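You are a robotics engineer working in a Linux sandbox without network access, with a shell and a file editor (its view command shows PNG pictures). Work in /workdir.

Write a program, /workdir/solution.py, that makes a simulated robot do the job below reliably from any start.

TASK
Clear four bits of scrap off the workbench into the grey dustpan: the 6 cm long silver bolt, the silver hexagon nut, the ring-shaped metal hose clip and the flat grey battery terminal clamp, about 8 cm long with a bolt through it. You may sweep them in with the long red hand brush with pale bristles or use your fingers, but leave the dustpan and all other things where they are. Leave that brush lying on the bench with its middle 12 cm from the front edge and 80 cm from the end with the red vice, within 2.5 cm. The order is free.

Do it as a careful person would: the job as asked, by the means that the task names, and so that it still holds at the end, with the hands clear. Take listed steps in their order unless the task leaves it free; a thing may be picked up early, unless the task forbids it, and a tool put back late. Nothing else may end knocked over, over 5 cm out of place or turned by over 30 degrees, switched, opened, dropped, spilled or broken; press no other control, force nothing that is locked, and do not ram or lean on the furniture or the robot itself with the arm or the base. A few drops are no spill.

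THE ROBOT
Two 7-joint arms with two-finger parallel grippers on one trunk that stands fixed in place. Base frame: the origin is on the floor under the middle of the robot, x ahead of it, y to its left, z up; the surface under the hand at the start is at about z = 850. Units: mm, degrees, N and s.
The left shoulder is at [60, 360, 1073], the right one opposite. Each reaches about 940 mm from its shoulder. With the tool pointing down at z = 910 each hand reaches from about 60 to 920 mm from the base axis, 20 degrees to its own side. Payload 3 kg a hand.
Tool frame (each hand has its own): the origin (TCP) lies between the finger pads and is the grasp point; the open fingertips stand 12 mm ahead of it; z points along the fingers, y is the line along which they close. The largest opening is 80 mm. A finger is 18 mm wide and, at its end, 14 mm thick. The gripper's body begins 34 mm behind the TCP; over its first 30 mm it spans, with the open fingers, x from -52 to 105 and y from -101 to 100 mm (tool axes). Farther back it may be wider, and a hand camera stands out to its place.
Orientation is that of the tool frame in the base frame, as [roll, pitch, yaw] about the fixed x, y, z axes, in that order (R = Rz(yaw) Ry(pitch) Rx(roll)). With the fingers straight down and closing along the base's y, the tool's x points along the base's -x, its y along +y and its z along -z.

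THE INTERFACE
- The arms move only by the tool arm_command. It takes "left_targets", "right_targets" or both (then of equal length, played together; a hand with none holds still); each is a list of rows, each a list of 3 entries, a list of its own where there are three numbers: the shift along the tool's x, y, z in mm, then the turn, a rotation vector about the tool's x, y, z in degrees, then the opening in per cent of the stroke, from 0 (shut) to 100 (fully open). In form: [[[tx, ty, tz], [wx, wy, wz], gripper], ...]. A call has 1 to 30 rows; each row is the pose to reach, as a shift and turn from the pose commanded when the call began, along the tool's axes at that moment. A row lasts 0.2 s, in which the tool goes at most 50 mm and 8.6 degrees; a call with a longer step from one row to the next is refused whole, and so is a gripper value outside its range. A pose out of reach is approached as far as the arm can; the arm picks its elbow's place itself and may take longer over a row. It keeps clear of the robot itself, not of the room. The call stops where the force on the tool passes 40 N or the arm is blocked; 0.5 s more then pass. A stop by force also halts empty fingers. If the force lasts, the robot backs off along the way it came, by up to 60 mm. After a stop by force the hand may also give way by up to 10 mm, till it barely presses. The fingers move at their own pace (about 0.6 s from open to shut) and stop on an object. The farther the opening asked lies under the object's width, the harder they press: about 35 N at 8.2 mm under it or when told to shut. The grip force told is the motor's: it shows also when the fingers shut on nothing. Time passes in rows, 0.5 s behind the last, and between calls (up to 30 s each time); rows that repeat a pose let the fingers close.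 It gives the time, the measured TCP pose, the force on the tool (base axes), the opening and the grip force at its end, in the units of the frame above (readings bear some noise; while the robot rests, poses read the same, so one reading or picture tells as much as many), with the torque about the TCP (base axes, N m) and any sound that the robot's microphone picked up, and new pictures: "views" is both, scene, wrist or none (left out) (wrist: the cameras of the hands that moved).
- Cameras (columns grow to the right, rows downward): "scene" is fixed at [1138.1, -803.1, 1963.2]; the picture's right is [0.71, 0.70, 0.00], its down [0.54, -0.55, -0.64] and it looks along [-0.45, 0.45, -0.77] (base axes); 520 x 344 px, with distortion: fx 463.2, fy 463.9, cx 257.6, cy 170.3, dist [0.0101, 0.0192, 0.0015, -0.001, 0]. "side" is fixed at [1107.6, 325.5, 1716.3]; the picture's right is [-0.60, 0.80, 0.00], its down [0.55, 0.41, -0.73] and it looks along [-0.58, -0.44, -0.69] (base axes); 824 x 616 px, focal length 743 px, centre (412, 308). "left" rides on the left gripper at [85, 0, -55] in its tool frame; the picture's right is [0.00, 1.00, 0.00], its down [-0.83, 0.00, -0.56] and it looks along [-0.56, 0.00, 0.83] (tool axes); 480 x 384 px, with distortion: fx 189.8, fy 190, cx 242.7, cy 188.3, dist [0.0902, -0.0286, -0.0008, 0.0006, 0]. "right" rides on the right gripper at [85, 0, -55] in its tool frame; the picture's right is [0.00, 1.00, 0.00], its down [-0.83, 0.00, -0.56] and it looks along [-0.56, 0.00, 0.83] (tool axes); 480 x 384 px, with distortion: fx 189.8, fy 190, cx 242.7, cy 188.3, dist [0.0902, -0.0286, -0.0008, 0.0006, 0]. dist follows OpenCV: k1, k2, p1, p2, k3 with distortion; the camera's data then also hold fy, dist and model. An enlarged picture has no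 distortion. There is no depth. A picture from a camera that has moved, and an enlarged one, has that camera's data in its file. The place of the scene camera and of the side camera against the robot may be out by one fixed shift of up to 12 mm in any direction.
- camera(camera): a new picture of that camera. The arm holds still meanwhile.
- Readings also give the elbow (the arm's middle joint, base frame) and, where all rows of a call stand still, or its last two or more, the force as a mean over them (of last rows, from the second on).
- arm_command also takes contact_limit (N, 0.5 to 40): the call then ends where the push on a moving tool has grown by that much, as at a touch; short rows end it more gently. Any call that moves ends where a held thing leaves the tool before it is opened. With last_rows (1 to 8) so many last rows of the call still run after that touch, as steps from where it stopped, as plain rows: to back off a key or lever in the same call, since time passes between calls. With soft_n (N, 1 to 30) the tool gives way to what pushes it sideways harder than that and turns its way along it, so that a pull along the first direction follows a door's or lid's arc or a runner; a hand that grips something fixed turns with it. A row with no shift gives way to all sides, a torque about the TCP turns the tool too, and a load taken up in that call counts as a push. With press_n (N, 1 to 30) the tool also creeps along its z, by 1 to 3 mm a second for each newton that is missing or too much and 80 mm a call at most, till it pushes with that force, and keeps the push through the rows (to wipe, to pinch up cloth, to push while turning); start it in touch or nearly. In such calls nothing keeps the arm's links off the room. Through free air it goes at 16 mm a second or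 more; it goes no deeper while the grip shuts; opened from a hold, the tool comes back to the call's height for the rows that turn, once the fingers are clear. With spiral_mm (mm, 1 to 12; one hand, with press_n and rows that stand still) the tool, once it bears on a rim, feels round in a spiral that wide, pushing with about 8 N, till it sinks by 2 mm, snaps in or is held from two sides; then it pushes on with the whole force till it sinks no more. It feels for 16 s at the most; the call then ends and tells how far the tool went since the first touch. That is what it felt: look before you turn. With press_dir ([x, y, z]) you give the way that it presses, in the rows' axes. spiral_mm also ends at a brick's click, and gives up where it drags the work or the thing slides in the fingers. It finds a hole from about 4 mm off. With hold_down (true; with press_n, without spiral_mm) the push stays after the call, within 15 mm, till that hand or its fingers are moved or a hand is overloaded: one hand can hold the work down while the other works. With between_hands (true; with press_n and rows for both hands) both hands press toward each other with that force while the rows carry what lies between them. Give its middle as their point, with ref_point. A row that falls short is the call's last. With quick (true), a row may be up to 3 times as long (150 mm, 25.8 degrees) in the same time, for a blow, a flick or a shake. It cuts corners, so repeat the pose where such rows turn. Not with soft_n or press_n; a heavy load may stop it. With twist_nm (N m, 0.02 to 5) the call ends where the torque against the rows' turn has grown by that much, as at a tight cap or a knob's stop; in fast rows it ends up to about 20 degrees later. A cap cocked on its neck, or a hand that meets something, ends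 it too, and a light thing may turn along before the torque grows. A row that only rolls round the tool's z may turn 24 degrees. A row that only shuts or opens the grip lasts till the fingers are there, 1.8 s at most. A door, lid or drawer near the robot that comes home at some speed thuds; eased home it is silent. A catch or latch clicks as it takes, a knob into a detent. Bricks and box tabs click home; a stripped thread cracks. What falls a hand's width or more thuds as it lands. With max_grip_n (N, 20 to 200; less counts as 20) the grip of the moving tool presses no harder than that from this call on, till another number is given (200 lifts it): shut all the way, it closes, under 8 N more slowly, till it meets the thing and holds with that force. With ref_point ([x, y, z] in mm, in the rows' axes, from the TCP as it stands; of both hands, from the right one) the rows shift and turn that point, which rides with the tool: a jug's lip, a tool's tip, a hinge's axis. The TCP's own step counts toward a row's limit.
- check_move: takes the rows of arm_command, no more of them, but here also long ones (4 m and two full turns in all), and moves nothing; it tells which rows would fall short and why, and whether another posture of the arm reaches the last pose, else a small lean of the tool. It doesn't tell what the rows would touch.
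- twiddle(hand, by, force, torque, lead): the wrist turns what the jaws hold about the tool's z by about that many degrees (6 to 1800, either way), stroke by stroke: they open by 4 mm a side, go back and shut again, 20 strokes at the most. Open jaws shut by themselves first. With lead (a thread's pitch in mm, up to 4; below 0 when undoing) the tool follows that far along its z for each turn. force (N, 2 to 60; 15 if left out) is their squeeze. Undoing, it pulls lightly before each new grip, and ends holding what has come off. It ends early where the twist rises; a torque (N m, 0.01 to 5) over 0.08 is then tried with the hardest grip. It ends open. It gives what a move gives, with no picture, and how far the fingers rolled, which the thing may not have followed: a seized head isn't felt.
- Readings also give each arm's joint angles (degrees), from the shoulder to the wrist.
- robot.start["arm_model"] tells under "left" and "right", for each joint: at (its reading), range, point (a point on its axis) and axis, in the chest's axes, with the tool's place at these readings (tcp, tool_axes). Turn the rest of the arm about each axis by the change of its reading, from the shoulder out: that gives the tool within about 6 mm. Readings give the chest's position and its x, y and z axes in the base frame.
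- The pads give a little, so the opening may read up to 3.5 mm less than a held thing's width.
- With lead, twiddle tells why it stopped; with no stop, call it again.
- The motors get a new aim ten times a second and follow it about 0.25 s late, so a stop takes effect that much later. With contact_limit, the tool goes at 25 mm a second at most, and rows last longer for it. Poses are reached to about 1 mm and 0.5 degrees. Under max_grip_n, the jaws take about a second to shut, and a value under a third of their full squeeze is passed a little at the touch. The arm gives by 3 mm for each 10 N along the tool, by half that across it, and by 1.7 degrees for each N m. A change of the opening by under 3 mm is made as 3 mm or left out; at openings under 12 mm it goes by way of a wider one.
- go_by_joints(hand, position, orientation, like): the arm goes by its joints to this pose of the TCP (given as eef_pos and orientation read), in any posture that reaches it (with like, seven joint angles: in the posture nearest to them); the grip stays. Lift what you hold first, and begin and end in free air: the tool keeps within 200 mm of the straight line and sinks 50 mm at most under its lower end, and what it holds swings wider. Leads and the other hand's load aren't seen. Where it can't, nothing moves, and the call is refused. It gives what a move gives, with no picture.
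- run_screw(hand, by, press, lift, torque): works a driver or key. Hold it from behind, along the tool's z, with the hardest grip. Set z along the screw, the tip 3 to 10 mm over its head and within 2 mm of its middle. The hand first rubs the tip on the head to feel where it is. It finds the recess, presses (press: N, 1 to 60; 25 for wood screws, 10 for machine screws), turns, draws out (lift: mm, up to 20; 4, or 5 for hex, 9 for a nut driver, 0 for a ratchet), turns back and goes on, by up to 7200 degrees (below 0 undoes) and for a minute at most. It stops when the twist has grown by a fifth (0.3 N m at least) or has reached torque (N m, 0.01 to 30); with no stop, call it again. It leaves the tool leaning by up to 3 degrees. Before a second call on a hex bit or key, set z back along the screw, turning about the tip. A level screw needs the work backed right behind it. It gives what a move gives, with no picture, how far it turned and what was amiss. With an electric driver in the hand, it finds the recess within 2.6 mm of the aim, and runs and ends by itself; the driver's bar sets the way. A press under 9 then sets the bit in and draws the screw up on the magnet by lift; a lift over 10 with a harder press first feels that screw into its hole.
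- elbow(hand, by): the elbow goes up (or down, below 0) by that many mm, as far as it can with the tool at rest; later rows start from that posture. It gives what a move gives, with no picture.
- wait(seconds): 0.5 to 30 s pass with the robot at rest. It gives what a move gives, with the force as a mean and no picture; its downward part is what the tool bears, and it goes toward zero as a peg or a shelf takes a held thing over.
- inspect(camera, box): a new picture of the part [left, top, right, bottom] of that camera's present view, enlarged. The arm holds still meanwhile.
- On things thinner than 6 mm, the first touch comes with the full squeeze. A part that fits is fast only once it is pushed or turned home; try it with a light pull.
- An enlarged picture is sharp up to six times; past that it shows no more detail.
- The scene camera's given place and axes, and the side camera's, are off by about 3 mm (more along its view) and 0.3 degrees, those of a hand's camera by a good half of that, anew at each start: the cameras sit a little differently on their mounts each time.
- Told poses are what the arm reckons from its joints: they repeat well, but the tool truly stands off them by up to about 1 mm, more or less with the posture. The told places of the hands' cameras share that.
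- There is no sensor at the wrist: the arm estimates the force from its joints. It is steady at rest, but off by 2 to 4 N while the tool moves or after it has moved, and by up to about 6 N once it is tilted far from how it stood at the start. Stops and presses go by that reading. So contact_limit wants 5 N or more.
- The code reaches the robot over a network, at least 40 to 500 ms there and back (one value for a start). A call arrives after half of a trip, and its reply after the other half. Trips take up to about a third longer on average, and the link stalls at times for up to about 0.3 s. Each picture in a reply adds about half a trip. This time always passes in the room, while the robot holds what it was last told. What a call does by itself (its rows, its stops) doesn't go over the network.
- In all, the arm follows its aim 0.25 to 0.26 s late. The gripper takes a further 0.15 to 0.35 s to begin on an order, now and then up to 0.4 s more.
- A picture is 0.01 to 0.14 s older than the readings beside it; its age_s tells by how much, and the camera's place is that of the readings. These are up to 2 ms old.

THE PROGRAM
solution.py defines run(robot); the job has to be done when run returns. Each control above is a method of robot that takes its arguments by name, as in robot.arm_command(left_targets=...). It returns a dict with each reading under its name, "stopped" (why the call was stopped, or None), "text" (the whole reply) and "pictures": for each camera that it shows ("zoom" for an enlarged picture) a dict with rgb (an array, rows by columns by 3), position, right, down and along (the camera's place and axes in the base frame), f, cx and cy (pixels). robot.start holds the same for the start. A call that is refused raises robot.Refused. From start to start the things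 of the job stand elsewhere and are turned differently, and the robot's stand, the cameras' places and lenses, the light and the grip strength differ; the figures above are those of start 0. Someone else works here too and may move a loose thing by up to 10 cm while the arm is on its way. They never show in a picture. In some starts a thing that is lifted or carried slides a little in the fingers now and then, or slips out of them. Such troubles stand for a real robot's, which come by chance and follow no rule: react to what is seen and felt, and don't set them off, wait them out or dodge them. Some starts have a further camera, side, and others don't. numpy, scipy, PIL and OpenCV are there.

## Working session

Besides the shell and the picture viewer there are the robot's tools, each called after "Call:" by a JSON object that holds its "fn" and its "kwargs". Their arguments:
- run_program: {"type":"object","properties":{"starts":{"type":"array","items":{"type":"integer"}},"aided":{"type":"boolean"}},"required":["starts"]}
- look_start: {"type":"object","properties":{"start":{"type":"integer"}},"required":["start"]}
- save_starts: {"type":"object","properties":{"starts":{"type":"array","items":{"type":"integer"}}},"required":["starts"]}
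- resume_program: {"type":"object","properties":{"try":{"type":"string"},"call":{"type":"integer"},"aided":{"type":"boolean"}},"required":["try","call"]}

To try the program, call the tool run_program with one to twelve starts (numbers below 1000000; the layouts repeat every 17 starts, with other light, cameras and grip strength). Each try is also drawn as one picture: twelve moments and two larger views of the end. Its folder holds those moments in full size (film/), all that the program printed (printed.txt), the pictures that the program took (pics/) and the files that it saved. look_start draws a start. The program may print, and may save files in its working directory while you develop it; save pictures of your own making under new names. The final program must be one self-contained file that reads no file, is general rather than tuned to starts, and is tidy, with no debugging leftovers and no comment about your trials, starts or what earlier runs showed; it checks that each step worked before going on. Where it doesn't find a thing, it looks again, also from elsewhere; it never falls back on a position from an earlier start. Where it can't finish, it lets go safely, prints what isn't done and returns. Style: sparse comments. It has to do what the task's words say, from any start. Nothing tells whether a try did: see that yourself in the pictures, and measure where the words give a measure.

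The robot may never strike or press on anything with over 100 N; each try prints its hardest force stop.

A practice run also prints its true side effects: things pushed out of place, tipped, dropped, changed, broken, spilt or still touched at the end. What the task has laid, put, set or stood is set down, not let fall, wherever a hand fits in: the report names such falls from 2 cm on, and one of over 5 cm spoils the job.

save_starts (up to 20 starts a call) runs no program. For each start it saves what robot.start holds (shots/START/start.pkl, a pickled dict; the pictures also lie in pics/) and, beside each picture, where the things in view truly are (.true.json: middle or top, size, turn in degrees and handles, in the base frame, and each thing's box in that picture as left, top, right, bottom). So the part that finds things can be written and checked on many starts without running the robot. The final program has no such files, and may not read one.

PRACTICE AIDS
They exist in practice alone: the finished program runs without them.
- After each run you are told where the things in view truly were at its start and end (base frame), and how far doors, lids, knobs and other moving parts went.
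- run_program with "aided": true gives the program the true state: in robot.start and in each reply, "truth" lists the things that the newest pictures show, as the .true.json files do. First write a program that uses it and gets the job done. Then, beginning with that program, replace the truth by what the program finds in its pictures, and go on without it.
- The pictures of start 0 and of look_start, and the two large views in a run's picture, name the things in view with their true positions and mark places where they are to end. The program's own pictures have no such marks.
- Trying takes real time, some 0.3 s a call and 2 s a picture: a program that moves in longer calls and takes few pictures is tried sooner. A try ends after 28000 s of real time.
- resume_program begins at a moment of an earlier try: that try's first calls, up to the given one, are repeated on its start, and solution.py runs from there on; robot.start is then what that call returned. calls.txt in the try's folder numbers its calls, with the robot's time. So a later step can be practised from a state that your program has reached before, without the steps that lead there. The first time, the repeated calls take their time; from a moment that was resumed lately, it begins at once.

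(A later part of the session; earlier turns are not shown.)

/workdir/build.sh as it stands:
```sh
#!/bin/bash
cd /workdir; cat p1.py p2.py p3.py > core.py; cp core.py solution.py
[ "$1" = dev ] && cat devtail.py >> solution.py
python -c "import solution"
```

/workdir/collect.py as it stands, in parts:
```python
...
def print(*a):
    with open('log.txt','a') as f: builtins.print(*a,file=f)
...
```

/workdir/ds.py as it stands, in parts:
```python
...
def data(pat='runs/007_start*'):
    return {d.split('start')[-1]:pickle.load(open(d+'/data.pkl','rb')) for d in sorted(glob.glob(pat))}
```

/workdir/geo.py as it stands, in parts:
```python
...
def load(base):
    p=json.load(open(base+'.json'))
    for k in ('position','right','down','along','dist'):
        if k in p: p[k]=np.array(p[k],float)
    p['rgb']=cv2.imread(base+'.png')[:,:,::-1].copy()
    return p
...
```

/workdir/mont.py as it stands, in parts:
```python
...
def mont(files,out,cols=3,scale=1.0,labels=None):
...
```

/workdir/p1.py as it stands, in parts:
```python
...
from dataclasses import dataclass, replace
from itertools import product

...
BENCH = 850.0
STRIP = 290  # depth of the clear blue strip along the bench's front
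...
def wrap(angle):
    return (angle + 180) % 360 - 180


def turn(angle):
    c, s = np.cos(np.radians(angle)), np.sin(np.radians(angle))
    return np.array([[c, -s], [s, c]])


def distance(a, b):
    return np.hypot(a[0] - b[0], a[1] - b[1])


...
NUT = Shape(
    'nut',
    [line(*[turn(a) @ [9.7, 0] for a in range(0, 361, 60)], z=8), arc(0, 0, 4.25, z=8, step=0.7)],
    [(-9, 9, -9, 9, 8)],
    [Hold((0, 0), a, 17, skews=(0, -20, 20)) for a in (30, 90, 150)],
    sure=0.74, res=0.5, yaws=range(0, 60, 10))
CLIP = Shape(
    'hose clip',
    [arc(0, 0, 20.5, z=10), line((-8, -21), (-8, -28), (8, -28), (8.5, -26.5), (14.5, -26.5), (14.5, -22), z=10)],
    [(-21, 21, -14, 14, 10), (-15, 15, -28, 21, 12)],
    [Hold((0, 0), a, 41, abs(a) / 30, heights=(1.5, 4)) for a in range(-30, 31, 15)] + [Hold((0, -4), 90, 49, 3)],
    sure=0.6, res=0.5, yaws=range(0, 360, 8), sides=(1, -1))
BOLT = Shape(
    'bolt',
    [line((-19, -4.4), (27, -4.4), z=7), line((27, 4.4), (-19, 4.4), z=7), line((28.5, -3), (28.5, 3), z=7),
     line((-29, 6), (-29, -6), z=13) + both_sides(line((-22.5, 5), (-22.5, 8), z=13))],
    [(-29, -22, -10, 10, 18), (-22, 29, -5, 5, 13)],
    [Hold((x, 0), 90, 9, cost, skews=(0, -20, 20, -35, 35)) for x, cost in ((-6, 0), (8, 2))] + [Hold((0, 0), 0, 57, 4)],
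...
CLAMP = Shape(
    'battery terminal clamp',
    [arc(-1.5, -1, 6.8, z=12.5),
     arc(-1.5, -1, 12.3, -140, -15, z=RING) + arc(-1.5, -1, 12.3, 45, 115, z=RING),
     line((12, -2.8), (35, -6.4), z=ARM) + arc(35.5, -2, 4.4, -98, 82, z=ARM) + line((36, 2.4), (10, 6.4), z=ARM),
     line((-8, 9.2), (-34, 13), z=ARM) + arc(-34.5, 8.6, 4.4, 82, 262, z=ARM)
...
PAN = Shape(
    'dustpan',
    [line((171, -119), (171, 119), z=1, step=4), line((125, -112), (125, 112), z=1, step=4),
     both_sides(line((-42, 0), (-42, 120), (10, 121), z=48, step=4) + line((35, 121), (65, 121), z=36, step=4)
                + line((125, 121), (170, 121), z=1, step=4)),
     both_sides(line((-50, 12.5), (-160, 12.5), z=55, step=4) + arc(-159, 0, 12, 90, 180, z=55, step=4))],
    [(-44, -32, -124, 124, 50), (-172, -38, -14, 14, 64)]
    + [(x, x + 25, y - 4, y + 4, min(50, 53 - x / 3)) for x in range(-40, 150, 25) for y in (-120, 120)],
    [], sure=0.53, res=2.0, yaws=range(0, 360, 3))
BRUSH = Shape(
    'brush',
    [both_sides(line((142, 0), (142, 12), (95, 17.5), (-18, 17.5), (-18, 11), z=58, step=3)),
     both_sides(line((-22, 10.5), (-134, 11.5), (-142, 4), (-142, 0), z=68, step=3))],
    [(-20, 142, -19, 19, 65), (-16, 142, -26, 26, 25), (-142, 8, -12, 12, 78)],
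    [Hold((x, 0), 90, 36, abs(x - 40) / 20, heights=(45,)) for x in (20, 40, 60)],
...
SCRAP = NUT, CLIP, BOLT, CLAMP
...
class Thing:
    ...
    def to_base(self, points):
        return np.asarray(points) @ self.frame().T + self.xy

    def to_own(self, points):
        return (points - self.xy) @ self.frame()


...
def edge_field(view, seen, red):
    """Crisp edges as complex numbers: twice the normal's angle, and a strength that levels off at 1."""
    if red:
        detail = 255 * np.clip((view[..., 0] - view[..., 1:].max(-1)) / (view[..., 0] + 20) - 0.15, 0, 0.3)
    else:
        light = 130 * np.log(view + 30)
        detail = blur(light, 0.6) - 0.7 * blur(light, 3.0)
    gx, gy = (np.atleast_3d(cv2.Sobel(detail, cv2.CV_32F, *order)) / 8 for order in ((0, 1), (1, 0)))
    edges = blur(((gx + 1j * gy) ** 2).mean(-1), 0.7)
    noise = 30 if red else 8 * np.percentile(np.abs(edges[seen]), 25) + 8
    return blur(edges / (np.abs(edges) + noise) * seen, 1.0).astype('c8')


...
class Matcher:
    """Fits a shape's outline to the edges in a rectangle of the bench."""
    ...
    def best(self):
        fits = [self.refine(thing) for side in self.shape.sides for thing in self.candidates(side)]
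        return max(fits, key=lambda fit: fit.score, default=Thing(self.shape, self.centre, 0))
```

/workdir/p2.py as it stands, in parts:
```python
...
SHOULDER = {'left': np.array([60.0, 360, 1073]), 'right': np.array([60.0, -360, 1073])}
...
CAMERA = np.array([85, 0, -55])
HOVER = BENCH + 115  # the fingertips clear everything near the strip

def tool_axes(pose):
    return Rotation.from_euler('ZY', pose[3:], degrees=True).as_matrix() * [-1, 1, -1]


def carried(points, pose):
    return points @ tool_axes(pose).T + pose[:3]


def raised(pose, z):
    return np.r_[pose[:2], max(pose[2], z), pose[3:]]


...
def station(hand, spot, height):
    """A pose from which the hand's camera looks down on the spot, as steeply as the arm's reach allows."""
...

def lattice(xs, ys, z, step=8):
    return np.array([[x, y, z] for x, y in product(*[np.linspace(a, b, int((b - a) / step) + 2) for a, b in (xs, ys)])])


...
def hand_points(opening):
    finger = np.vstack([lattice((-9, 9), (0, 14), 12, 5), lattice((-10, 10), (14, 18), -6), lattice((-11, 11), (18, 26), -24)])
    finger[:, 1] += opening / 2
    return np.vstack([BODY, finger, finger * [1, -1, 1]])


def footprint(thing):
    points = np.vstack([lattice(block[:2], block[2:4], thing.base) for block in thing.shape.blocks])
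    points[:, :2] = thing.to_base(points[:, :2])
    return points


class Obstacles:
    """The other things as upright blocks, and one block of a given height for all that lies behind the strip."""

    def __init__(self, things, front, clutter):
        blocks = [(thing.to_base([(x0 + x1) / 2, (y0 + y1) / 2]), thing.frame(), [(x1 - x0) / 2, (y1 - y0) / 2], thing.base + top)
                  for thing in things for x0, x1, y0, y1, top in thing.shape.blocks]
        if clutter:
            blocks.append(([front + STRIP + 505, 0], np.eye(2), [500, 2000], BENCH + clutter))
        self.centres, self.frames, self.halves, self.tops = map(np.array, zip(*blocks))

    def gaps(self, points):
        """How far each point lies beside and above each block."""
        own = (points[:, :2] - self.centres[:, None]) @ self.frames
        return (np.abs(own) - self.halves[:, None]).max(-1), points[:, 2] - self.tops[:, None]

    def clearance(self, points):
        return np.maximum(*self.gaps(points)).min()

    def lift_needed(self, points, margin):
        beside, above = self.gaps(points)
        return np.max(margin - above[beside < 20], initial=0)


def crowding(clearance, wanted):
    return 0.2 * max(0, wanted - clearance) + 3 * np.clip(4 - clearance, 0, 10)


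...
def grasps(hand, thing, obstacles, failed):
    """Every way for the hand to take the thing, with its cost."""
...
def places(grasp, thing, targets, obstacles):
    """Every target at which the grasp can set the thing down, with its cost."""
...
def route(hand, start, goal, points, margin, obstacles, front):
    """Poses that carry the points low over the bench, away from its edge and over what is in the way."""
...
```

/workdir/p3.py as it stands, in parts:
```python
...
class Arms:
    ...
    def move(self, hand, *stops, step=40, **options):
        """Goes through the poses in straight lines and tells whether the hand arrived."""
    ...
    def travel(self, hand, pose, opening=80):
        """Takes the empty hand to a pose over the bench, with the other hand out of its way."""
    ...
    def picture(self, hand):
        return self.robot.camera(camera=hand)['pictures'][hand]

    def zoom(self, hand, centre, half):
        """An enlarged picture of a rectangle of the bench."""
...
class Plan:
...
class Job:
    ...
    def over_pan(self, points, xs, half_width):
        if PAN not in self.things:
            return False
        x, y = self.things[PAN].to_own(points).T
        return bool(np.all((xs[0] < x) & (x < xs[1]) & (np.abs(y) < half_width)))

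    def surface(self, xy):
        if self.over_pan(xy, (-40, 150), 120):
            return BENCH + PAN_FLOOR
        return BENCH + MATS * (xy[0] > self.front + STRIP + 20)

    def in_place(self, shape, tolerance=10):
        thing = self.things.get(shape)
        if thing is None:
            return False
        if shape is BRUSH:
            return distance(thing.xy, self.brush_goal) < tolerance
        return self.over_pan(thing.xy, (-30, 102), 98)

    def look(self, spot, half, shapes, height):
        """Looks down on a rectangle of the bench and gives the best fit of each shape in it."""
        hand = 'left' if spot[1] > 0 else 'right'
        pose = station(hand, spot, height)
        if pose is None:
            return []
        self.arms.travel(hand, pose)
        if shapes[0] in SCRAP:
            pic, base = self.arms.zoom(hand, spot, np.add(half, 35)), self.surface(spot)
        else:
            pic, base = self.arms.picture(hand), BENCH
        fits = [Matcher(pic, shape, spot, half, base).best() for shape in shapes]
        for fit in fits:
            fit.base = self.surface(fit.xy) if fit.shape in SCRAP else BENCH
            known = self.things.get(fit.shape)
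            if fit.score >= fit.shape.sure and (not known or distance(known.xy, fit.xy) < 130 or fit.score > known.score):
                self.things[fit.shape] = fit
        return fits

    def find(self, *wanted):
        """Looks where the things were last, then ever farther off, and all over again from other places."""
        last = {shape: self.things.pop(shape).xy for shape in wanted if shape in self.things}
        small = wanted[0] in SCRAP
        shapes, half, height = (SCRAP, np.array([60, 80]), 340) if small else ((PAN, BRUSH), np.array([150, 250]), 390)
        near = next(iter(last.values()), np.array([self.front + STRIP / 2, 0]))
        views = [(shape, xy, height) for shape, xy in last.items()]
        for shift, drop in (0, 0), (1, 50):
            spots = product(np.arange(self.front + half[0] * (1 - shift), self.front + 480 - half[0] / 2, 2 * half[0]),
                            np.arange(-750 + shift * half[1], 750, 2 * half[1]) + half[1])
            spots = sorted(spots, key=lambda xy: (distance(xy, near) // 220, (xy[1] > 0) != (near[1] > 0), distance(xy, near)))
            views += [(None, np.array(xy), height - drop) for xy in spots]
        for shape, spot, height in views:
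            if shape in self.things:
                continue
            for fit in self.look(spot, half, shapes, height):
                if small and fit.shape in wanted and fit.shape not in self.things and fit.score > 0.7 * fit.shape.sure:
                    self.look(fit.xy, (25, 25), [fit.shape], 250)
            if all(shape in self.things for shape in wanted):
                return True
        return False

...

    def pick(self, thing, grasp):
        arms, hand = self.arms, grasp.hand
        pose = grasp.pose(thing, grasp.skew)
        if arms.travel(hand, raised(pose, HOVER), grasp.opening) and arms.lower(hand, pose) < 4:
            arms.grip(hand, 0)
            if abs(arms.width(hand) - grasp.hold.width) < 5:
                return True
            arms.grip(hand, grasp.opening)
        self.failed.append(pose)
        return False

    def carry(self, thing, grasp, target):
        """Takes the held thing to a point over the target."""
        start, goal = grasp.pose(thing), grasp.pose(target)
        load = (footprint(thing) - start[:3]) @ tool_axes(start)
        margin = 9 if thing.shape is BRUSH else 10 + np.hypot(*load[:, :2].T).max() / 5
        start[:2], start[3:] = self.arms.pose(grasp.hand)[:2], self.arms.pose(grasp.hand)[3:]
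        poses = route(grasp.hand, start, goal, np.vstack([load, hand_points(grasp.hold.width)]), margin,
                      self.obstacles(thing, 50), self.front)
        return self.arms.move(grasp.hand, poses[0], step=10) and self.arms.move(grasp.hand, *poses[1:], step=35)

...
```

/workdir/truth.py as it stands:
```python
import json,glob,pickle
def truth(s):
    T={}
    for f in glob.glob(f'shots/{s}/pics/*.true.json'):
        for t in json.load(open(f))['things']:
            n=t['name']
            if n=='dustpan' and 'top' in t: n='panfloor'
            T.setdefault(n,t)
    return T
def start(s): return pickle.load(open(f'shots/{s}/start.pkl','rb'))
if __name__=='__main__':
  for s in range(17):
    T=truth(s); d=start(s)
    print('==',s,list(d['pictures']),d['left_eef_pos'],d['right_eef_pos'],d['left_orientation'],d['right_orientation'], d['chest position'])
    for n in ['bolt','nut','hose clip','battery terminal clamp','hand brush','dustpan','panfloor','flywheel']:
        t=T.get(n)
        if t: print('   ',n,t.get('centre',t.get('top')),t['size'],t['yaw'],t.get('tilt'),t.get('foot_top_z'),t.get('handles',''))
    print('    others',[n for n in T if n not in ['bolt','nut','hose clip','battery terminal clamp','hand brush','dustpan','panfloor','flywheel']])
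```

```bash
cd /workdir && cut -c1-210 runs/008_start0/log.txt | sed -n '131,175p'; grep -E "SHIFT|PICKFAIL|STOP|NOTF|cpu" runs/008_start0/log.txt | cut -c1-200 | tail -22
```

```text
      TRUTH battery terminal clamp [683.0, -470.0, 921.0, -155.0, 935.0] -> [682.0, -469.0, 854.0, -155.0, 868.0] tilt 1
    286.8 r 14 g [660, -479, 868] [-180, 0, -159] w 12.2 35.2 F [0.8, 1.0, 0.8]  
      TRUTH battery terminal clamp [682.0, -469.0, 854.0, -155.0, 868.0] -> [684.0, -475.0, 853.0, -154.0, 867.0] tilt 0
    288.2 r 3  [660, -479, 868] [-180, 0, -159] w 26.2 0.1 F [0.9, 1.0, 1.2]  
    289.7 r 4  [659, -479, 964] [-180, 0, -159] w 26.2 0.1 F [1.1, 1.0, 1.0]  
 find ['dustpan']
    291.8 r 7  [696, -488, 1166] [180, -15, 180] w 80.0 0.0 F [-0.1, -0.2, 1.7]  
  look 39 [628, -488] 390 [dustpan 0.71 [627, -488] 89 e3.1] brush 0.15
 find ['battery terminal clamp']
    295.7 r 4  [730, -465, 1119] [-180, -11, 180] w 80.0 0.2 F [2.1, -0.2, 2.3]  
  look 40 [682, -469] 340 nut 0.46 clip 0.27 [bolt 0.53 [648, -432] 45 e3.2] [clamp 0.45 [686, -476] -153 e2.3 MISS]
    299.1 r 5  [754, -476, 1024] [-180, -15, -180] w 80.0 0.0 F [0.6, 0.8, 0.6]  
  look 41 [686, -476] 250 [clamp 0.42 [686, -476] -153 e2.5 MISS]
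    301.2 r 5  [710, -510, 1116] [-180, -15, -180] w 80.0 0.1 F [0.8, 0.7, 0.9]  
  look 42 [642, -510] 340 nut 0.35 clip 0.29 [bolt 0.53 [648, -432] 45 e2.9] [clamp 0.52 [685, -477] -153 e2.1]
 find ['hose clip']
    308.2 r 11  [734, -188, 1120] [-180, -11, 180] w 80.0 0.1 F [1.6, 0.0, 0.2]  
  look 43 [685, -182] 340 nut 0.34 [clip 0.72 [685, -182] -139 e2.2] bolt 0.10 clamp 0.28
SHIFT hose clip cost 22.6 right (0, 0) 30 pitch 0 h 1.5 skew 0 [685.0, -182.0, 864.0, -19.0, 0.0] -> pan [188.0, -11.0] [642.0, -300.0, 864.0, -19.0, 0.0]
    315.0 r 7  [684, -181, 965] [180, 0, 161] w 65.9 0.0 F [0.3, 0.7, 1.5]  
    319.9 r 21 g [686, -182, 863] [180, 0, 161] w 65.9 0.0 F [0.3, 1.5, 1.1]  
    321.6 r 3  [686, -182, 864] [-180, 0, 161] w 40.6 35.1 F [1.0, 1.2, 1.1]  
      TRUTH hose clip [684.0, -180.0, 850.0, -139.0, 863.0] -> [684.0, -180.0, 866.0, -139.0, 879.0] tilt 1
    323.0 r 2  [686, -182, 880] [-180, 0, 161] w 40.6 35.2 F [0.9, 0.0, -0.2]  
      TRUTH hose clip [684.0, -180.0, 866.0, -139.0, 879.0] -> [639.0, -298.0, 867.0, -139.0, 880.0] tilt 1
    325.1 r 7  [641, -300, 880] [180, 0, 161] w 40.6 34.7 F [1.9, 0.4, 0.9]  
      TRUTH hose clip [639.0, -298.0, 867.0, -139.0, 880.0] -> [640.0, -298.0, 852.0, -139.0, 866.0] tilt 1
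    326.8 r 4 g [642, -300, 866] [-180, 0, 161] w 40.6 35.2 F [0.7, 1.0, 1.4] STOP stopped in row 4 (right hand): the force on the tool changed by as much as was asked; the commanded pose now lies on the row's 
      TRUTH bolt [646.0, -430.0, 853.0, 43.0, 871.0] -> [644.0, -436.0, 853.0, 43.0, 871.0] tilt 0
      TRUTH nut [574.0, -447.0, 853.0, 179.0, 862.0] -> [573.0, -454.0, 853.0, 179.0, 862.0] tilt 0
      TRUTH hose clip [640.0, -298.0, 852.0, -139.0, 866.0] -> [639.0, -299.0, 850.0, -141.0, 862.0] tilt 0
      TRUTH battery terminal clamp [684.0, -475.0, 853.0, -154.0, 867.0] -> [683.0, -481.0, 853.0, -154.0, 867.0] tilt 0
      TRUTH dustpan [627.0, -485.0, 850.0, 89.0, 913.0] -> [626.0, -491.0, 850.0, 89.0, 913.0] tilt 0
    328.5 r 3  [642, -300, 866] [-180, 0, 161] w 54.7 0.2 F [0.8, 1.1, 0.7]  
    329.9 r 4  [642, -300, 964] [-180, 0, 160] w 54.7 0.0 F [0.7, 0.5, 1.2]  
 find ['dustpan']
    332.6 r 10  [694, -488, 1166] [-180, -15, -180] w 79.7 0.1 F [0.8, 0.7, 1.1]  
  look 44 [627, -488] 390 [dustpan 0.72 [627, -494] 89 e3.5] brush 0.15
 find ['hose clip']
    337.4 r 7  [710, -299, 1115] [-180, -15, 180] w 79.7 0.2 F [-0.4, -0.5, 1.7]  
  look 45 [642, -300] 340 nut 0.37 [clip 0.74 [640, -301] -141 e2.3] bolt 0.07 clamp 0.27
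 find ['hose clip']
  look 46 [640, -301] 340 nut 0.36 [clip 0.70 [640, -301] -142 e2.2] bolt 0.10 clamp 0.28
SHIFT hose clip cost 21.7 right (0, 0) 0 pitch 0 h 1.5 skew 0 [640.0, -301.0, 864.0, -52.0, 0.0] -> pan [195.0, -12.0] [642.0, -300.0, 864.0, -52.0, 0.0]
    348.4 r 11  [640, -301, 965] [180, 0, 129] w 65.9 0.1 F [1.9, 1.2, 1.7]  
    1341.4 r 21 g [641, -298, 865] [-180, 0, 142] w 65.9 0.0 F [0.4, 0.9, 2.8] STOP stopped in row 21 (right hand): the force on the tool changed by as much as was asked; the commanded pose now lies o
SHIFT hose clip cost 21.7 right (0, 0) 0 pitch 0 h 1.5 skew 0 [643.0, -300.0, 864.0, -36.0, 0.0] -> pan [202.0, -9.0] [642.0, -300.0, 864.0, -36.0, 0.0]
SHIFT hose clip cost 21.7 right (0, 0) 0 pitch 0 h 1.5 skew 0 [642.0, -300.0, 864.0, -36.0, 0.0] -> pan [203.0, -9.0] [642.0, -300.0, 864.0, -36.0, 0.0]
    1411.1 r 21 g [642, -300, 865] [180, 0, 144] w 65.9 0.0 F [1.0, -0.1, 1.6] STOP stopped in row 21 (right hand): the force on the tool changed by as much as was asked; the commanded pose now lies o
SHIFT hose clip cost 21.7 right (0, 0) 0 pitch 0 h 1.5 skew 0 [643.0, -300.0, 864.0, -37.0, 0.0] -> pan [204.0, -9.0] [642.0, -300.0, 864.0, -37.0, 0.0]
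    1446.0 r 21 g [643, -301, 865] [-180, 0, 142] w 65.9 0.0 F [1.3, 1.4, 1.4] STOP stopped in row 21 (right hand): the force on the tool changed by as much as was asked; the commanded pose now lies o
    1452.1 r 4 g [642, -300, 865] [180, 0, 143] w 41.0 35.2 F [0.1, 0.9, 2.5] STOP stopped in row 4 (right hand): the force on the tool changed by as much as was asked; the commanded pose now lies on 
SHIFT hose clip cost 21.7 right (0, 0) 0 pitch 0 h 1.5 skew 0 [642.0, -300.0, 864.0, -37.0, 0.0] -> pan [204.0, -9.0] [642.0, -300.0, 864.0, -37.0, 0.0]
    1483.6 r 21 g [643, -300, 865] [180, 0, 143] w 65.9 0.1 F [1.2, 0.7, 2.2] STOP stopped in row 21 (right hand): the force on the tool changed by as much as was asked; the commanded pose now lies on
    1489.1 r 4 g [642, -300, 865] [180, 0, 142] w 41.0 34.8 F [0.4, 1.4, 3.7] STOP stopped in row 4 (right hand): the force on the tool changed by as much as was asked; the commanded pose now lies on 
SHIFT hose clip cost 21.7 right (0, 0) 0 pitch 0 h 1.5 skew 0 [642.0, -300.0, 864.0, -37.0, 0.0] -> pan [203.0, -8.0] [642.0, -300.0, 864.0, -37.0, 0.0]
    1521.1 r 21 g [642, -299, 865] [-180, 0, 143] w 65.9 0.0 F [0.4, 1.4, 2.3] STOP stopped in row 21 (right hand): the force on the tool changed by as much as was asked; the commanded pose now lies o
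SHIFT hose clip cost 21.7 right (0, 0) 0 pitch 0 h 1.5 skew 0 [643.0, -300.0, 864.0, -37.0, 0.0] -> pan [203.0, -8.0] [642.0, -300.0, 864.0, -37.0, 0.0]
SHIFT hose clip cost 21.7 right (0, 0) 0 pitch 0 h 1.5 skew 0 [642.0, -300.0, 864.0, -36.0, 0.0] -> pan [205.0, -10.0] [642.0, -300.0, 864.0, -36.0, 0.0]
SHIFT hose clip cost 21.7 right (0, 0) 0 pitch 0 h 1.5 skew 0 [642.0, -300.0, 864.0, -37.0, 0.0] -> pan [207.0, -9.0] [642.0, -300.0, 864.0, -37.0, 0.0]
    1628.7 r 21 g [642, -300, 864] [-180, 0, 144] w 65.9 0.0 F [1.1, 0.2, 3.1] STOP stopped in row 21 (right hand): the force on the tool changed by as much as was asked; the commanded pose now lies o
    1634.7 r 4 g [642, -300, 864] [-180, 0, 144] w 41.0 35.1 F [0.2, 0.7, 2.3] STOP stopped in row 4 (right hand): the force on the tool changed by as much as was asked; the commanded pose now lies on
SHIFT hose clip cost 21.7 right (0, 0) 0 pitch 0 h 1.5 skew 0 [642.0, -299.0, 864.0, -37.0, 0.0] -> pan [207.0, -9.0] [642.0, -300.0, 864.0, -37.0, 0.0]
    1661.2 r 21 g [642, -300, 864] [-180, 0, 143] w 65.9 0.1 F [1.6, -0.5, 2.9] STOP stopped in row 21 (right hand): the force on the tool changed by as much as was asked; the commanded pose now lies 
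SHIFT hose clip cost 21.8 right (0, 0) 0 pitch 0 h 1.5 skew 0 [642.0, -299.0, 864.0, -37.0, 0.0] -> pan [207.0, -9.0] [642.0, -300.0, 864.0, -37.0, 0.0]
SHIFT hose clip cost 21.8 right (0, 0) 0 pitch 0 h 1.5 skew 0 [643.0, -299.0, 864.0, -37.0, 0.0] -> pan [211.0, -11.0] [642.0, -300.0, 864.0, -37.0, 0.0]
cpu 650.420305089
```

View /workdir/runs/008_start0/film.png

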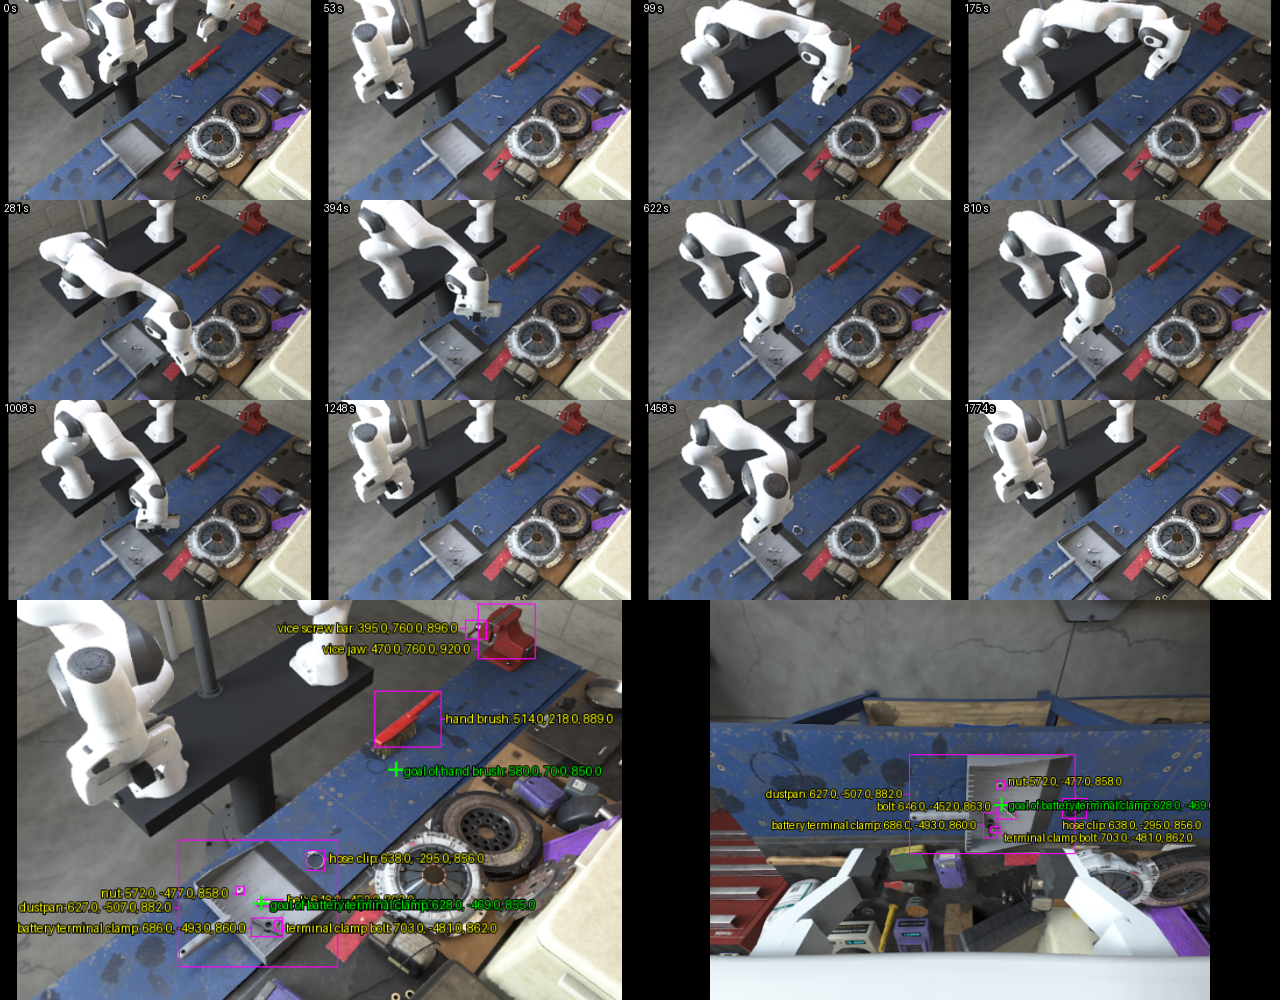

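```bash
cd /workdir && cat > show.py <<'EOF'
import sys,pickle,glob,cv2,numpy as np; from mont import mont
import p1
def show(run,idx,out='pics/show.png',cols=3,scale=1.0):
    D=pickle.load(open(glob.glob(f'runs/{run}*')[0]+'/data.pkl','rb'))['pics']; ims=[]
    for i in idx:
        p=D[i]; im=np.ascontiguousarray(p['rgb'][:,:,::-1])
        ims.append(im)
    mont(ims,out,cols,scale,[f'{run} {i}' for i in idx])
if __name__=='__main__': show(sys.argv[1],[int(a) for a in sys.argv[2:]])
EOF
python show.py 008_start0 40 41 42
```

```text
(no output)
```

View /workdir/pics/show.png

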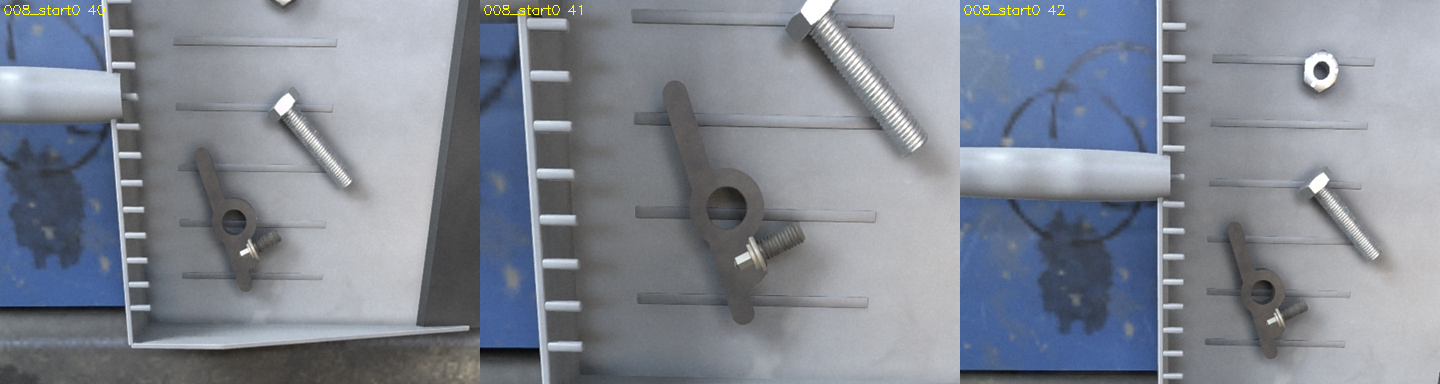

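```bash
cd /workdir && python - <<'EOF'
s=open('p1.py').read()
s=s.replace("from itertools import product","from functools import cache\nfrom itertools import product")
s=s.replace("""    [(-44, -32, -124, 124, 50), (-172, -38, -14, 14, 64)]
    + [(x, x + 25, y - 4, y + 4, min(50, 53 - x / 3)) for x in range(-40, 150, 25) for y in (-120, 120)],""",
"""    [(-44, -32, -124, 124, 50), (-172, -38, -14, 14, 64), (140, 172, -120, 120, 1)]
    + [(x, end, y - 4, y + 4, min(50, 52 - x / 3))
       for x, end in zip((-40, 15, 25, 35, 50, 80, 120), (15, 25, 35, 50, 80, 120, 160)) for y in (-120, 120)],""")
s=s.replace("np.abs(edges[seen]), 25) + 8","np.abs(edges[seen]), 25) + 5")
open('p1.py','w').write(s)

s=open('p2.py').read()
s=s.replace("""    return Rotation.from_euler('ZY', pose[3:], degrees=True).as_matrix() * [-1, 1, -1]
""","""    (cy, cp), (sy, sp) = np.cos(np.radians(pose[3:])), np.sin(np.radians(pose[3:]))
    return np.array([[-cy * cp, -sy, -cy * sp], [-sy * cp, cy, -sy * sp], [sp, 0, -cp]])
""")
s=s.replace("def lattice(","@cache\ndef lattice(")
s=s.replace('''    """The other things as upright blocks, and one block of a given height for all that lies behind the strip."""

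    def __init__(self, things, front, clutter):''','''    """Things as upright blocks; the clutter behind the strip is taken as steps (distance, height)."""

    def __init__(self, things, front, clutter):''')
s=s.replace("""        if clutter:
            blocks.append(([front + STRIP + 505, 0], np.eye(2), [500, 2000], BENCH + clutter))
""","""        blocks += [([front + start + 500, 0], np.eye(2), [500, 2000], BENCH + height) for start, height in clutter]
""")
s=s.replace("HOVER = BENCH + 115","CLUTTER = (STRIP + 8, 44), (STRIP + 65, 88)\nHOVER = BENCH + 115")
s=s.replace("""        return (np.abs(own) - self.halves[:, None]).max(-1), points""","""        beyond = np.abs(own) - self.halves[:, None]
        return np.maximum(beyond[..., 0], beyond[..., 1]), points""")
open('p2.py','w').write(s)

s=open('p3.py').read()
a=s.index("    def look(self"); b=s.index("    def pick(self")
s=s[:a]+'''    def look(self, spot, half, shapes, height):
        """Looks down on a rectangle of the bench, notes the shapes seen there and gives their best fits."""
        hand = 'left' if spot[1] > 0 else 'right'
        pose = station(hand, spot, height)
        if pose is None:
            return []
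        self.arms.travel(hand, pose)
        if shapes[0] in SCRAP:
            pic, base = self.arms.zoom(hand, spot, np.add(half, 35)), self.surface(spot)
        else:
            pic, base = self.arms.picture(hand), BENCH
        fits = [Matcher(pic, shape, spot, half, base).best() for shape in shapes]
        for fit in fits:
            fit.base = self.surface(fit.xy) if fit.shape in SCRAP else BENCH
            if fit.score >= fit.shape.sure:
                self.things[fit.shape] = fit
        return fits

    def spots(self, near, half, shifted):
        """The middles of rectangles that cover the bench within reach, the nearest first."""
        xs = np.arange(self.front + half[0] * (not shifted), self.front + 440, 2 * half[0])
        ys = [y for y in half[1] * np.arange(shifted - 11, 11, 2) if abs(y) < 760]
        return sorted(map(np.array, product(xs, ys)),
                      key=lambda xy: (distance(xy, near) // 220, (xy[1] > 0) != (near[1] > 0), distance(xy, near)))

    def find(self, *wanted):
        """Looks where the things were last, then ever farther off, and all over again from other places."""
        last = {shape: self.things.pop(shape).xy for shape in wanted if shape in self.things}
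        near = next(iter(last.values()), (self.front + STRIP / 2, 0))
        small = wanted[0] in SCRAP
        half, height = ((60, 80), 340) if small else ((150, 250), 390)
        views = [(shape, xy, height) for shape, xy in last.items()]
        views += [(None, xy, height - 50 * again) for again in (0, 1) for xy in self.spots(near, half, again)]
        for expected, spot, height in views:
            missing = [shape for shape in wanted if shape not in self.things]
            if missing and expected not in self.things:
                neighbours = [shape for shape in SCRAP if small and shape in self.things
                              and (np.abs(self.things[shape].xy - spot) < half).all()]
                for fit in self.look(spot, half, missing + neighbours, height):
                    if small and fit.shape not in self.things and fit.score > 0.82 * fit.shape.sure:
                        self.look(fit.xy, (25, 25), [fit.shape], 250)
        return all(shape in self.things for shape in wanted)

    def obstacles(self, thing, clutter):
        return Obstacles([other for other in self.things.values() if other.shape is not thing.shape], self.front, clutter)

    def targets(self, thing, obstacles):
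        """Where the thing may go, with a cost for each place."""
        def laid(xy, yaw):
            target = replace(thing, xy=xy, yaw=yaw, base=BENCH if thing.shape is BRUSH else self.surface(xy))
            return target, obstacles.clearance(footprint(target))

        if thing.shape is BRUSH:
            for yaw, off in product((-90, 90), (0, -15, 15, -30, 30)):
                target, room = laid(self.brush_goal, yaw + off)
                yield abs(off) / 10 + abs(wrap(target.yaw - thing.yaw)) / 30 + crowding(room, 20), target
            return
        pan = self.things[PAN]
        for x, y, yaw in product((10, 30, 48, 64, 80), range(-80, 81, 16), range(0, 360, 15)):
            target, room = laid(pan.to_base([x, y]), pan.yaw + yaw)
            points = footprint(target)[:, :2]
            if self.over_pan(points, (-25, 104), 97):
                # Filling the pan from its sides leaves room for the rest.
                yield 4 - np.abs(pan.to_own(points)[:, 1]).min() / 15 + crowding(room - 4, 12), target
        # From a free spot nearer to the pan the other hand can take over.
        for x, y in product((100, 180), range(-500, 501, 50)):
            target, room = laid(np.array([self.front + x, y]), thing.yaw)
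            if distance(target.xy, thing.xy) > 60 and not self.over_pan(target.xy, (-100, 230), 180):
                yield 50 + distance(target.xy, pan.xy) / 60 + crowding(room - 40, 30), target

    def plan(self, shape):
        thing = self.things.get(shape)
        if thing is None or PAN not in self.things or self.in_place(shape):
            return None
        there = self.obstacles(thing, CLUTTER)
        around = there if thing.xy[0] < self.front + STRIP + 20 else self.obstacles(thing, ())
        targets = list(self.targets(thing, there))
        plans = []
        for hand in SHOULDER:
            for cost, grasp in sorted(grasps(hand, thing, around, self.failed), key=lambda way: way[0])[:3]:
                cost += distance(SHOULDER[hand], thing.xy) / 200
                plans += [Plan(cost + more, thing, grasp, target) for more, target in places(grasp, thing, targets, there)]
        return min(plans, key=lambda plan: plan.cost, default=None)

'''+s[b:]
s=s.replace("""        start[:2], start[3:] = self.arms.pose(grasp.hand)[:2], self.arms.pose(grasp.hand)[3:]
        poses = route(grasp.hand, start, goal, np.vstack([load, hand_points(grasp.hold.width)]), margin,
                      self.obstacles(thing, 50), self.front)
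        return self.arms.move(grasp.hand, poses[0], step=10) and self.arms.move(grasp.hand, *poses[1:], step=35)""",
"""        now = self.arms.pose(grasp.hand)
        poses = route(grasp.hand, np.r_[now[:2], start[2], now[3:]], goal, np.vstack([load, hand_points(grasp.hold.width)]),
                      margin, self.obstacles(thing, CLUTTER[:1]), self.front)
        return self.arms.move(grasp.hand, raised(poses[0], now[2]), step=10) and self.arms.move(grasp.hand, *poses[1:], step=35)""")
open('p3.py','w').write(s)
EOF
./build.sh dev
cat > layouts.py <<'EOF'
import numpy as np, json
from truth import truth
from core import *
def layout(s):
    T=truth(s); c=T['battery terminal clamp']['centre'] if 'battery terminal clamp' in T else None
    out={}
    for sh,n in ((NUT,'nut'),(CLIP,'hose clip'),(BOLT,'bolt'),(CLAMP,'battery terminal clamp'),(BRUSH,'hand brush'),(PAN,'dustpan')):
        t=T.get(n)
        if t is None and sh is PAN:
            t=T['panfloor']; out[sh]=Thing(sh,np.array(t['top'][:2])-turn(t['yaw'])@[38,0],t['yaw']); continue
        if t is None: continue
        out[sh]=Thing(sh,np.array(t['centre'][:2])+(turn(t['yaw'])@[0,4] if sh is CLIP else 0),t['yaw'],t['foot_top_z'][0])
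    return out
if __name__=='__main__':
    for s in range(17):
        L=layout(s); f=L[CLAMP].xy[0]-372 if CLAMP in L else np.nan
        print(s,f,{sh.name[-5:]:(round(t.xy[0]-f) if f==f else 0,round(t.xy[1]),round(t.yaw)) for sh,t in L.items()})
EOF
python layouts.py
```

```text
0 460.0 {'nut': (165, -57, 137), ' clip': (224, -180, -139), 'bolt': (102, -74, 37), 'clamp': (372, -358, -98), 'brush': (54, 218, -90), 'stpan': (167, -485, 89)}
1 410.0 {'nut': (67, -68, -171), ' clip': (248, 132, -149), 'bolt': (47, 79, -8), 'clamp': (372, -358, -98), 'brush': (117, 242, -90), 'stpan': (136, -458, 98)}
2 410.0 {'nut': (209, -58, 46), ' clip': (96, 104, 82), 'bolt': (147, -57, -166), 'clamp': (372, -308, -98), 'brush': (183, 300, -90), 'stpan': (130, -288, 90)}
3 360.0 {'nut': (12, -27, 64), ' clip': (61, 151, 33), 'bolt': (261, -10, -81), 'clamp': (372, -308, -98), 'brush': (145, 312, -90), 'stpan': (150, -262, -90)}
4 410.0 {'nut': (174, 47, 158), ' clip': (121, 124, 13), 'bolt': (36, 122, -10), 'clamp': (372, -258, -98), 'brush': (62, 347, -90), 'stpan': (150, -212, -90)}
5 410.0 {'nut': (196, -66, 148), ' clip': (248, 34, -44), 'bolt': (102, 28, 82), 'clamp': (372, -358, -98), 'brush': (73, 224, -90), 'stpan': (150, -312, -90)}
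6 360.0 {'nut': (71, -12, 32), ' clip': (105, 108, -40), 'bolt': (131, 2, -160), 'clamp': (372, -258, -98), 'brush': (221, 337, -90), 'stpan': (150, -212, -90)}
7 410.0 {'nut': (90, 11, -90), ' clip': (226, 158, 85), 'bolt': (138, -38, 117), 'clamp': (372, -308, -98), 'brush': (73, 304, -90), 'stpan': (117, -381, 100)}
8 410.0 {'nut': (141, 147, 173), ' clip': (156, -25, 65), 'bolt': (125, 69, -134), 'clamp': (372, -258, -98), 'brush': (228, 351, -90), 'stpan': (153, -250, 90)}
9 460.0 {'nut': (245, 200, -120), ' clip': (20, 89, 149), 'bolt': (155, 187, -170), 'clamp': (372, -258, -98), 'brush': (181, 383, -90), 'stpan': (121, -298, -79)}
10 410.0 {'nut': (179, -58, 141), ' clip': (231, 68, -31), 'bolt': (55, -13, -97), 'clamp': (372, -358, -98), 'brush': (99, 246, -90), 'stpan': (112, -449, 96)}
11 360.0 {'nut': (167, 76, -102), ' clip': (176, -20, 84), 'bolt': (93, -47, -39), 'clamp': (372, -308, -98), 'brush': (248, 271, -90), 'stpan': (133, -335, -88)}
12 460.0 {'nut': (47, 18, -143), ' clip': (111, 50, 26), 'bolt': (34, -65, -144), 'clamp': (372, -358, -98), 'brush': (219, 286, -90), 'stpan': (111, -431, 102)}
13 410.0 {'nut': (274, 30, -11), ' clip': (195, -71, 82), 'bolt': (100, -63, 73), 'clamp': (372, -208, -98), 'brush': (242, 375, -90), 'stpan': (117, -361, 84)}
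14 410.0 {'nut': (90, 107, 88), ' clip': (194, 66, 40), 'bolt': (102, 4, -157), 'clamp': (372, -308, -98), 'brush': (204, 300, -90), 'stpan': (126, -442, -79)}
15 410.0 {'nut': (211, -144, -57), ' clip': (88, 180, -53), 'bolt': (45, -34, 133), 'clamp': (372, -358, -98), 'brush': (262, 288, -90), 'stpan': (115, -352, -95)}
16 410.0 {'nut': (136, 47, -134), ' clip': (54, 161, -155), 'bolt': (176, -10, -125), 'clamp': (372, -308, -98), 'brush': (116, 319, -90), 'stpan': (150, -262, -90)}
```

```bash
cd /workdir && cat > plantest.py <<'EOF'
import os; os.environ['OMP_NUM_THREADS']='1'; os.environ['OPENBLAS_NUM_THREADS']='1'
import sys,time; from layouts import *; from mont import mont
from multiprocessing import Pool
class R: start={}
def draw(im,t,col,f):
    for x0,x1,y0,y1,_ in t.shape.blocks:
        P=t.to_base([[x0,y0],[x1,y0],[x1,y1],[x0,y1]]); cv2.polylines(im,[px(P,f)],True,col,1)
def px(P,f): return np.c_[(560-P[:,1])*.4,(f+430-P[:,0])*.4].round().astype(np.int32)
def one(s):
    L=layout(s); j=Job(R); j.things=L; f=j.front=L[CLAMP].xy[0]-372; j.brush_goal=np.array([f+120,L[CLAMP].xy[1]+428]); out=[]
    im=np.full((190,490,3),255,'u1')
    for x in (0,290): im[int((430-x)*.4)]=200
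    for t in L.values(): draw(im,t,(170,170,170),f)
    for _ in range(8):
        plans=[p for p in map(j.plan,(*SCRAP,BRUSH)) if p]
        if not plans: break
        p=min(plans,key=lambda plan: plan.cost + 20 * (plan.thing.shape is BRUSH)); g=p.grasp; t=p.thing
        O=j.obstacles(t,CLUTTER if t.xy[0]<f+310 else ()); O2=j.obstacles(t,CLUTTER)
        c=(O.clearance(carried(hand_points(g.opening),g.pose(t,g.skew))),O2.clearance(carried(hand_points(g.release),g.pose(p.target))),O2.clearance(footprint(p.target)))
        out.append(f"{t.shape.name.split()[-1]}/{g.hand[0]} p{g.pitch} c{p.cost:.0f} "+','.join('%.0f'%min(v,99) for v in c))
        start,goal=g.pose(t),g.pose(p.target); load=(footprint(t)-start[:3])@tool_axes(start)
        P=route(g.hand,g.pose(t,g.skew),goal,np.vstack([load,hand_points(g.hold.width)]),15,j.obstacles(t,CLUTTER[:1]),f)
        for a,z in zip(px(P,f),P[:,2]-start[2]): cv2.circle(im,tuple(map(int,a)),1,(0,160,0) if z<25 else (0,0,255),-1)
        j.things[t.shape]=p.target; draw(im,p.target,(255,0,0),f)
    return im,out
if __name__=='__main__':
    t0=time.time(); Rr=Pool(2).map(one,range(17))
    for s,(im,o) in enumerate(Rr): print(s,' | '.join(o))
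    mont([r[0] for r in Rr],'pics/plan.png',3,1.0,list(range(17))); print(time.time()-t0)
EOF
python plantest.py
```

```text
0 nut/r p0 c3 30,11,23 | bolt/r p0 c5 43,4,26 | clip/r p0 c9 18,12,17 | clamp/r p15 c9 15,12,20 | brush/l p0 c3 99,76,99
1 nut/r p0 c2 40,11,27 | bolt/r p0 c5 10,6,26 | clamp/r p-15 c9 15,12,18 | clip/r p0 c13 5,8,15 | brush/l p0 c3 79,76,99
2 nut/r p0 c3 19,11,23 | bolt/r p0 c4 26,6,26 | clip/l p0 c7 29,11,17 | clamp/r p-15 c10 6,11,20 | brush/l p0 c4 46,76,94
3 nut/r p0 c2 48,11,25 | clamp/r p-15 c6 10,15,25 | clip/r p-15 c11 8,10,20 | bolt/r p-15 c14 13,10,21 | brush/l p0 c3 57,76,68
4 nut/l p0 c3 21,11,24 | clamp/r p-15 c7 10,11,20 | bolt/l p0 c9 18,8,16 | clip/r p0 c9 30,10,17 | brush/l p0 c3 99,76,68
5 nut/r p0 c3 18,11,23 | bolt/r p0 c6 6,6,26 | clamp/r p-15 c8 10,12,20 | clip/r p0 c11 7,12,21 | brush/l p0 c3 99,76,68
6 nut/r p0 c3 12,11,24 | clip/r p0 c6 28,11,31 | clamp/r p-15 c8 10,9,17 | bolt/r p15 c15 7,5,13 | brush/l p0 c4 29,76,68
7 nut/r p0 c3 27,11,27 | bolt/r p0 c5 55,10,35 | clip/r p0 c8 19,11,16 | clamp/r p-15 c8 24,10,15 | brush/l p0 c3 99,76,99
8 nut/l p0 c3 10,11,27 | bolt/r p0 c5 33,6,26 | clip/r p0 c9 18,12,18 | clamp/r p0 c14 4,7,16 | brush/l p0 c4 22,76,99
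9 clip/r p0 c5 74,11,24 | clamp/r p-15 c6 14,15,25 | bolt/r p-15 c12 11,6,11 | brush/l p0 c4 46,76,66 | nut/r p30 c50 -9,14,33
10 nut/r p0 c3 37,11,23 | bolt/r p0 c4 57,6,26 | clamp/r p-15 c8 29,12,20 | clip/r p0 c11 7,12,21 | brush/l p0 c3 97,76,99
11 nut/r p0 c3 21,11,25 | bolt/r p0 c4 32,10,35 | clip/r p0 c7 39,11,22 | clamp/r p-15 c15 6,3,10 | brush/l p0 c5 6,76,99
12 nut/r p0 c3 16,11,24 | bolt/r p0 c4 42,6,26 | clip/r p0 c8 28,14,46 | clamp/r p-15 c9 30,5,12 | brush/l p0 c4 31,76,99
13 bolt/r p0 c4 33,10,35 | clip/r p0 c5 38,11,24 | nut/r p-15 c9 6,9,18 | clamp/r p-15 c10 23,12,20 | brush/l p0 c4 12,76,99
14 nut/r p0 c3 28,11,25 | bolt/r p0 c5 40,6,26 | clamp/r p-15 c7 34,10,20 | clip/r p0 c8 14,11,17 | brush/l p0 c4 38,76,99
15 nut/r p0 c3 15,11,24 | bolt/r p0 c4 76,6,26 | clamp/r p-15 c7 22,10,17 | clip/r p0 c8 67,11,20 | brush/l p0 c16 1,76,99
16 nut/r p0 c3 25,11,23 | clamp/r p-15 c7 10,11,20 | bolt/r p15 c8 15,11,21 | clip/r p15 c13 7,12,19 | brush/l p0 c3 80,76,68
187.0968415737152
```

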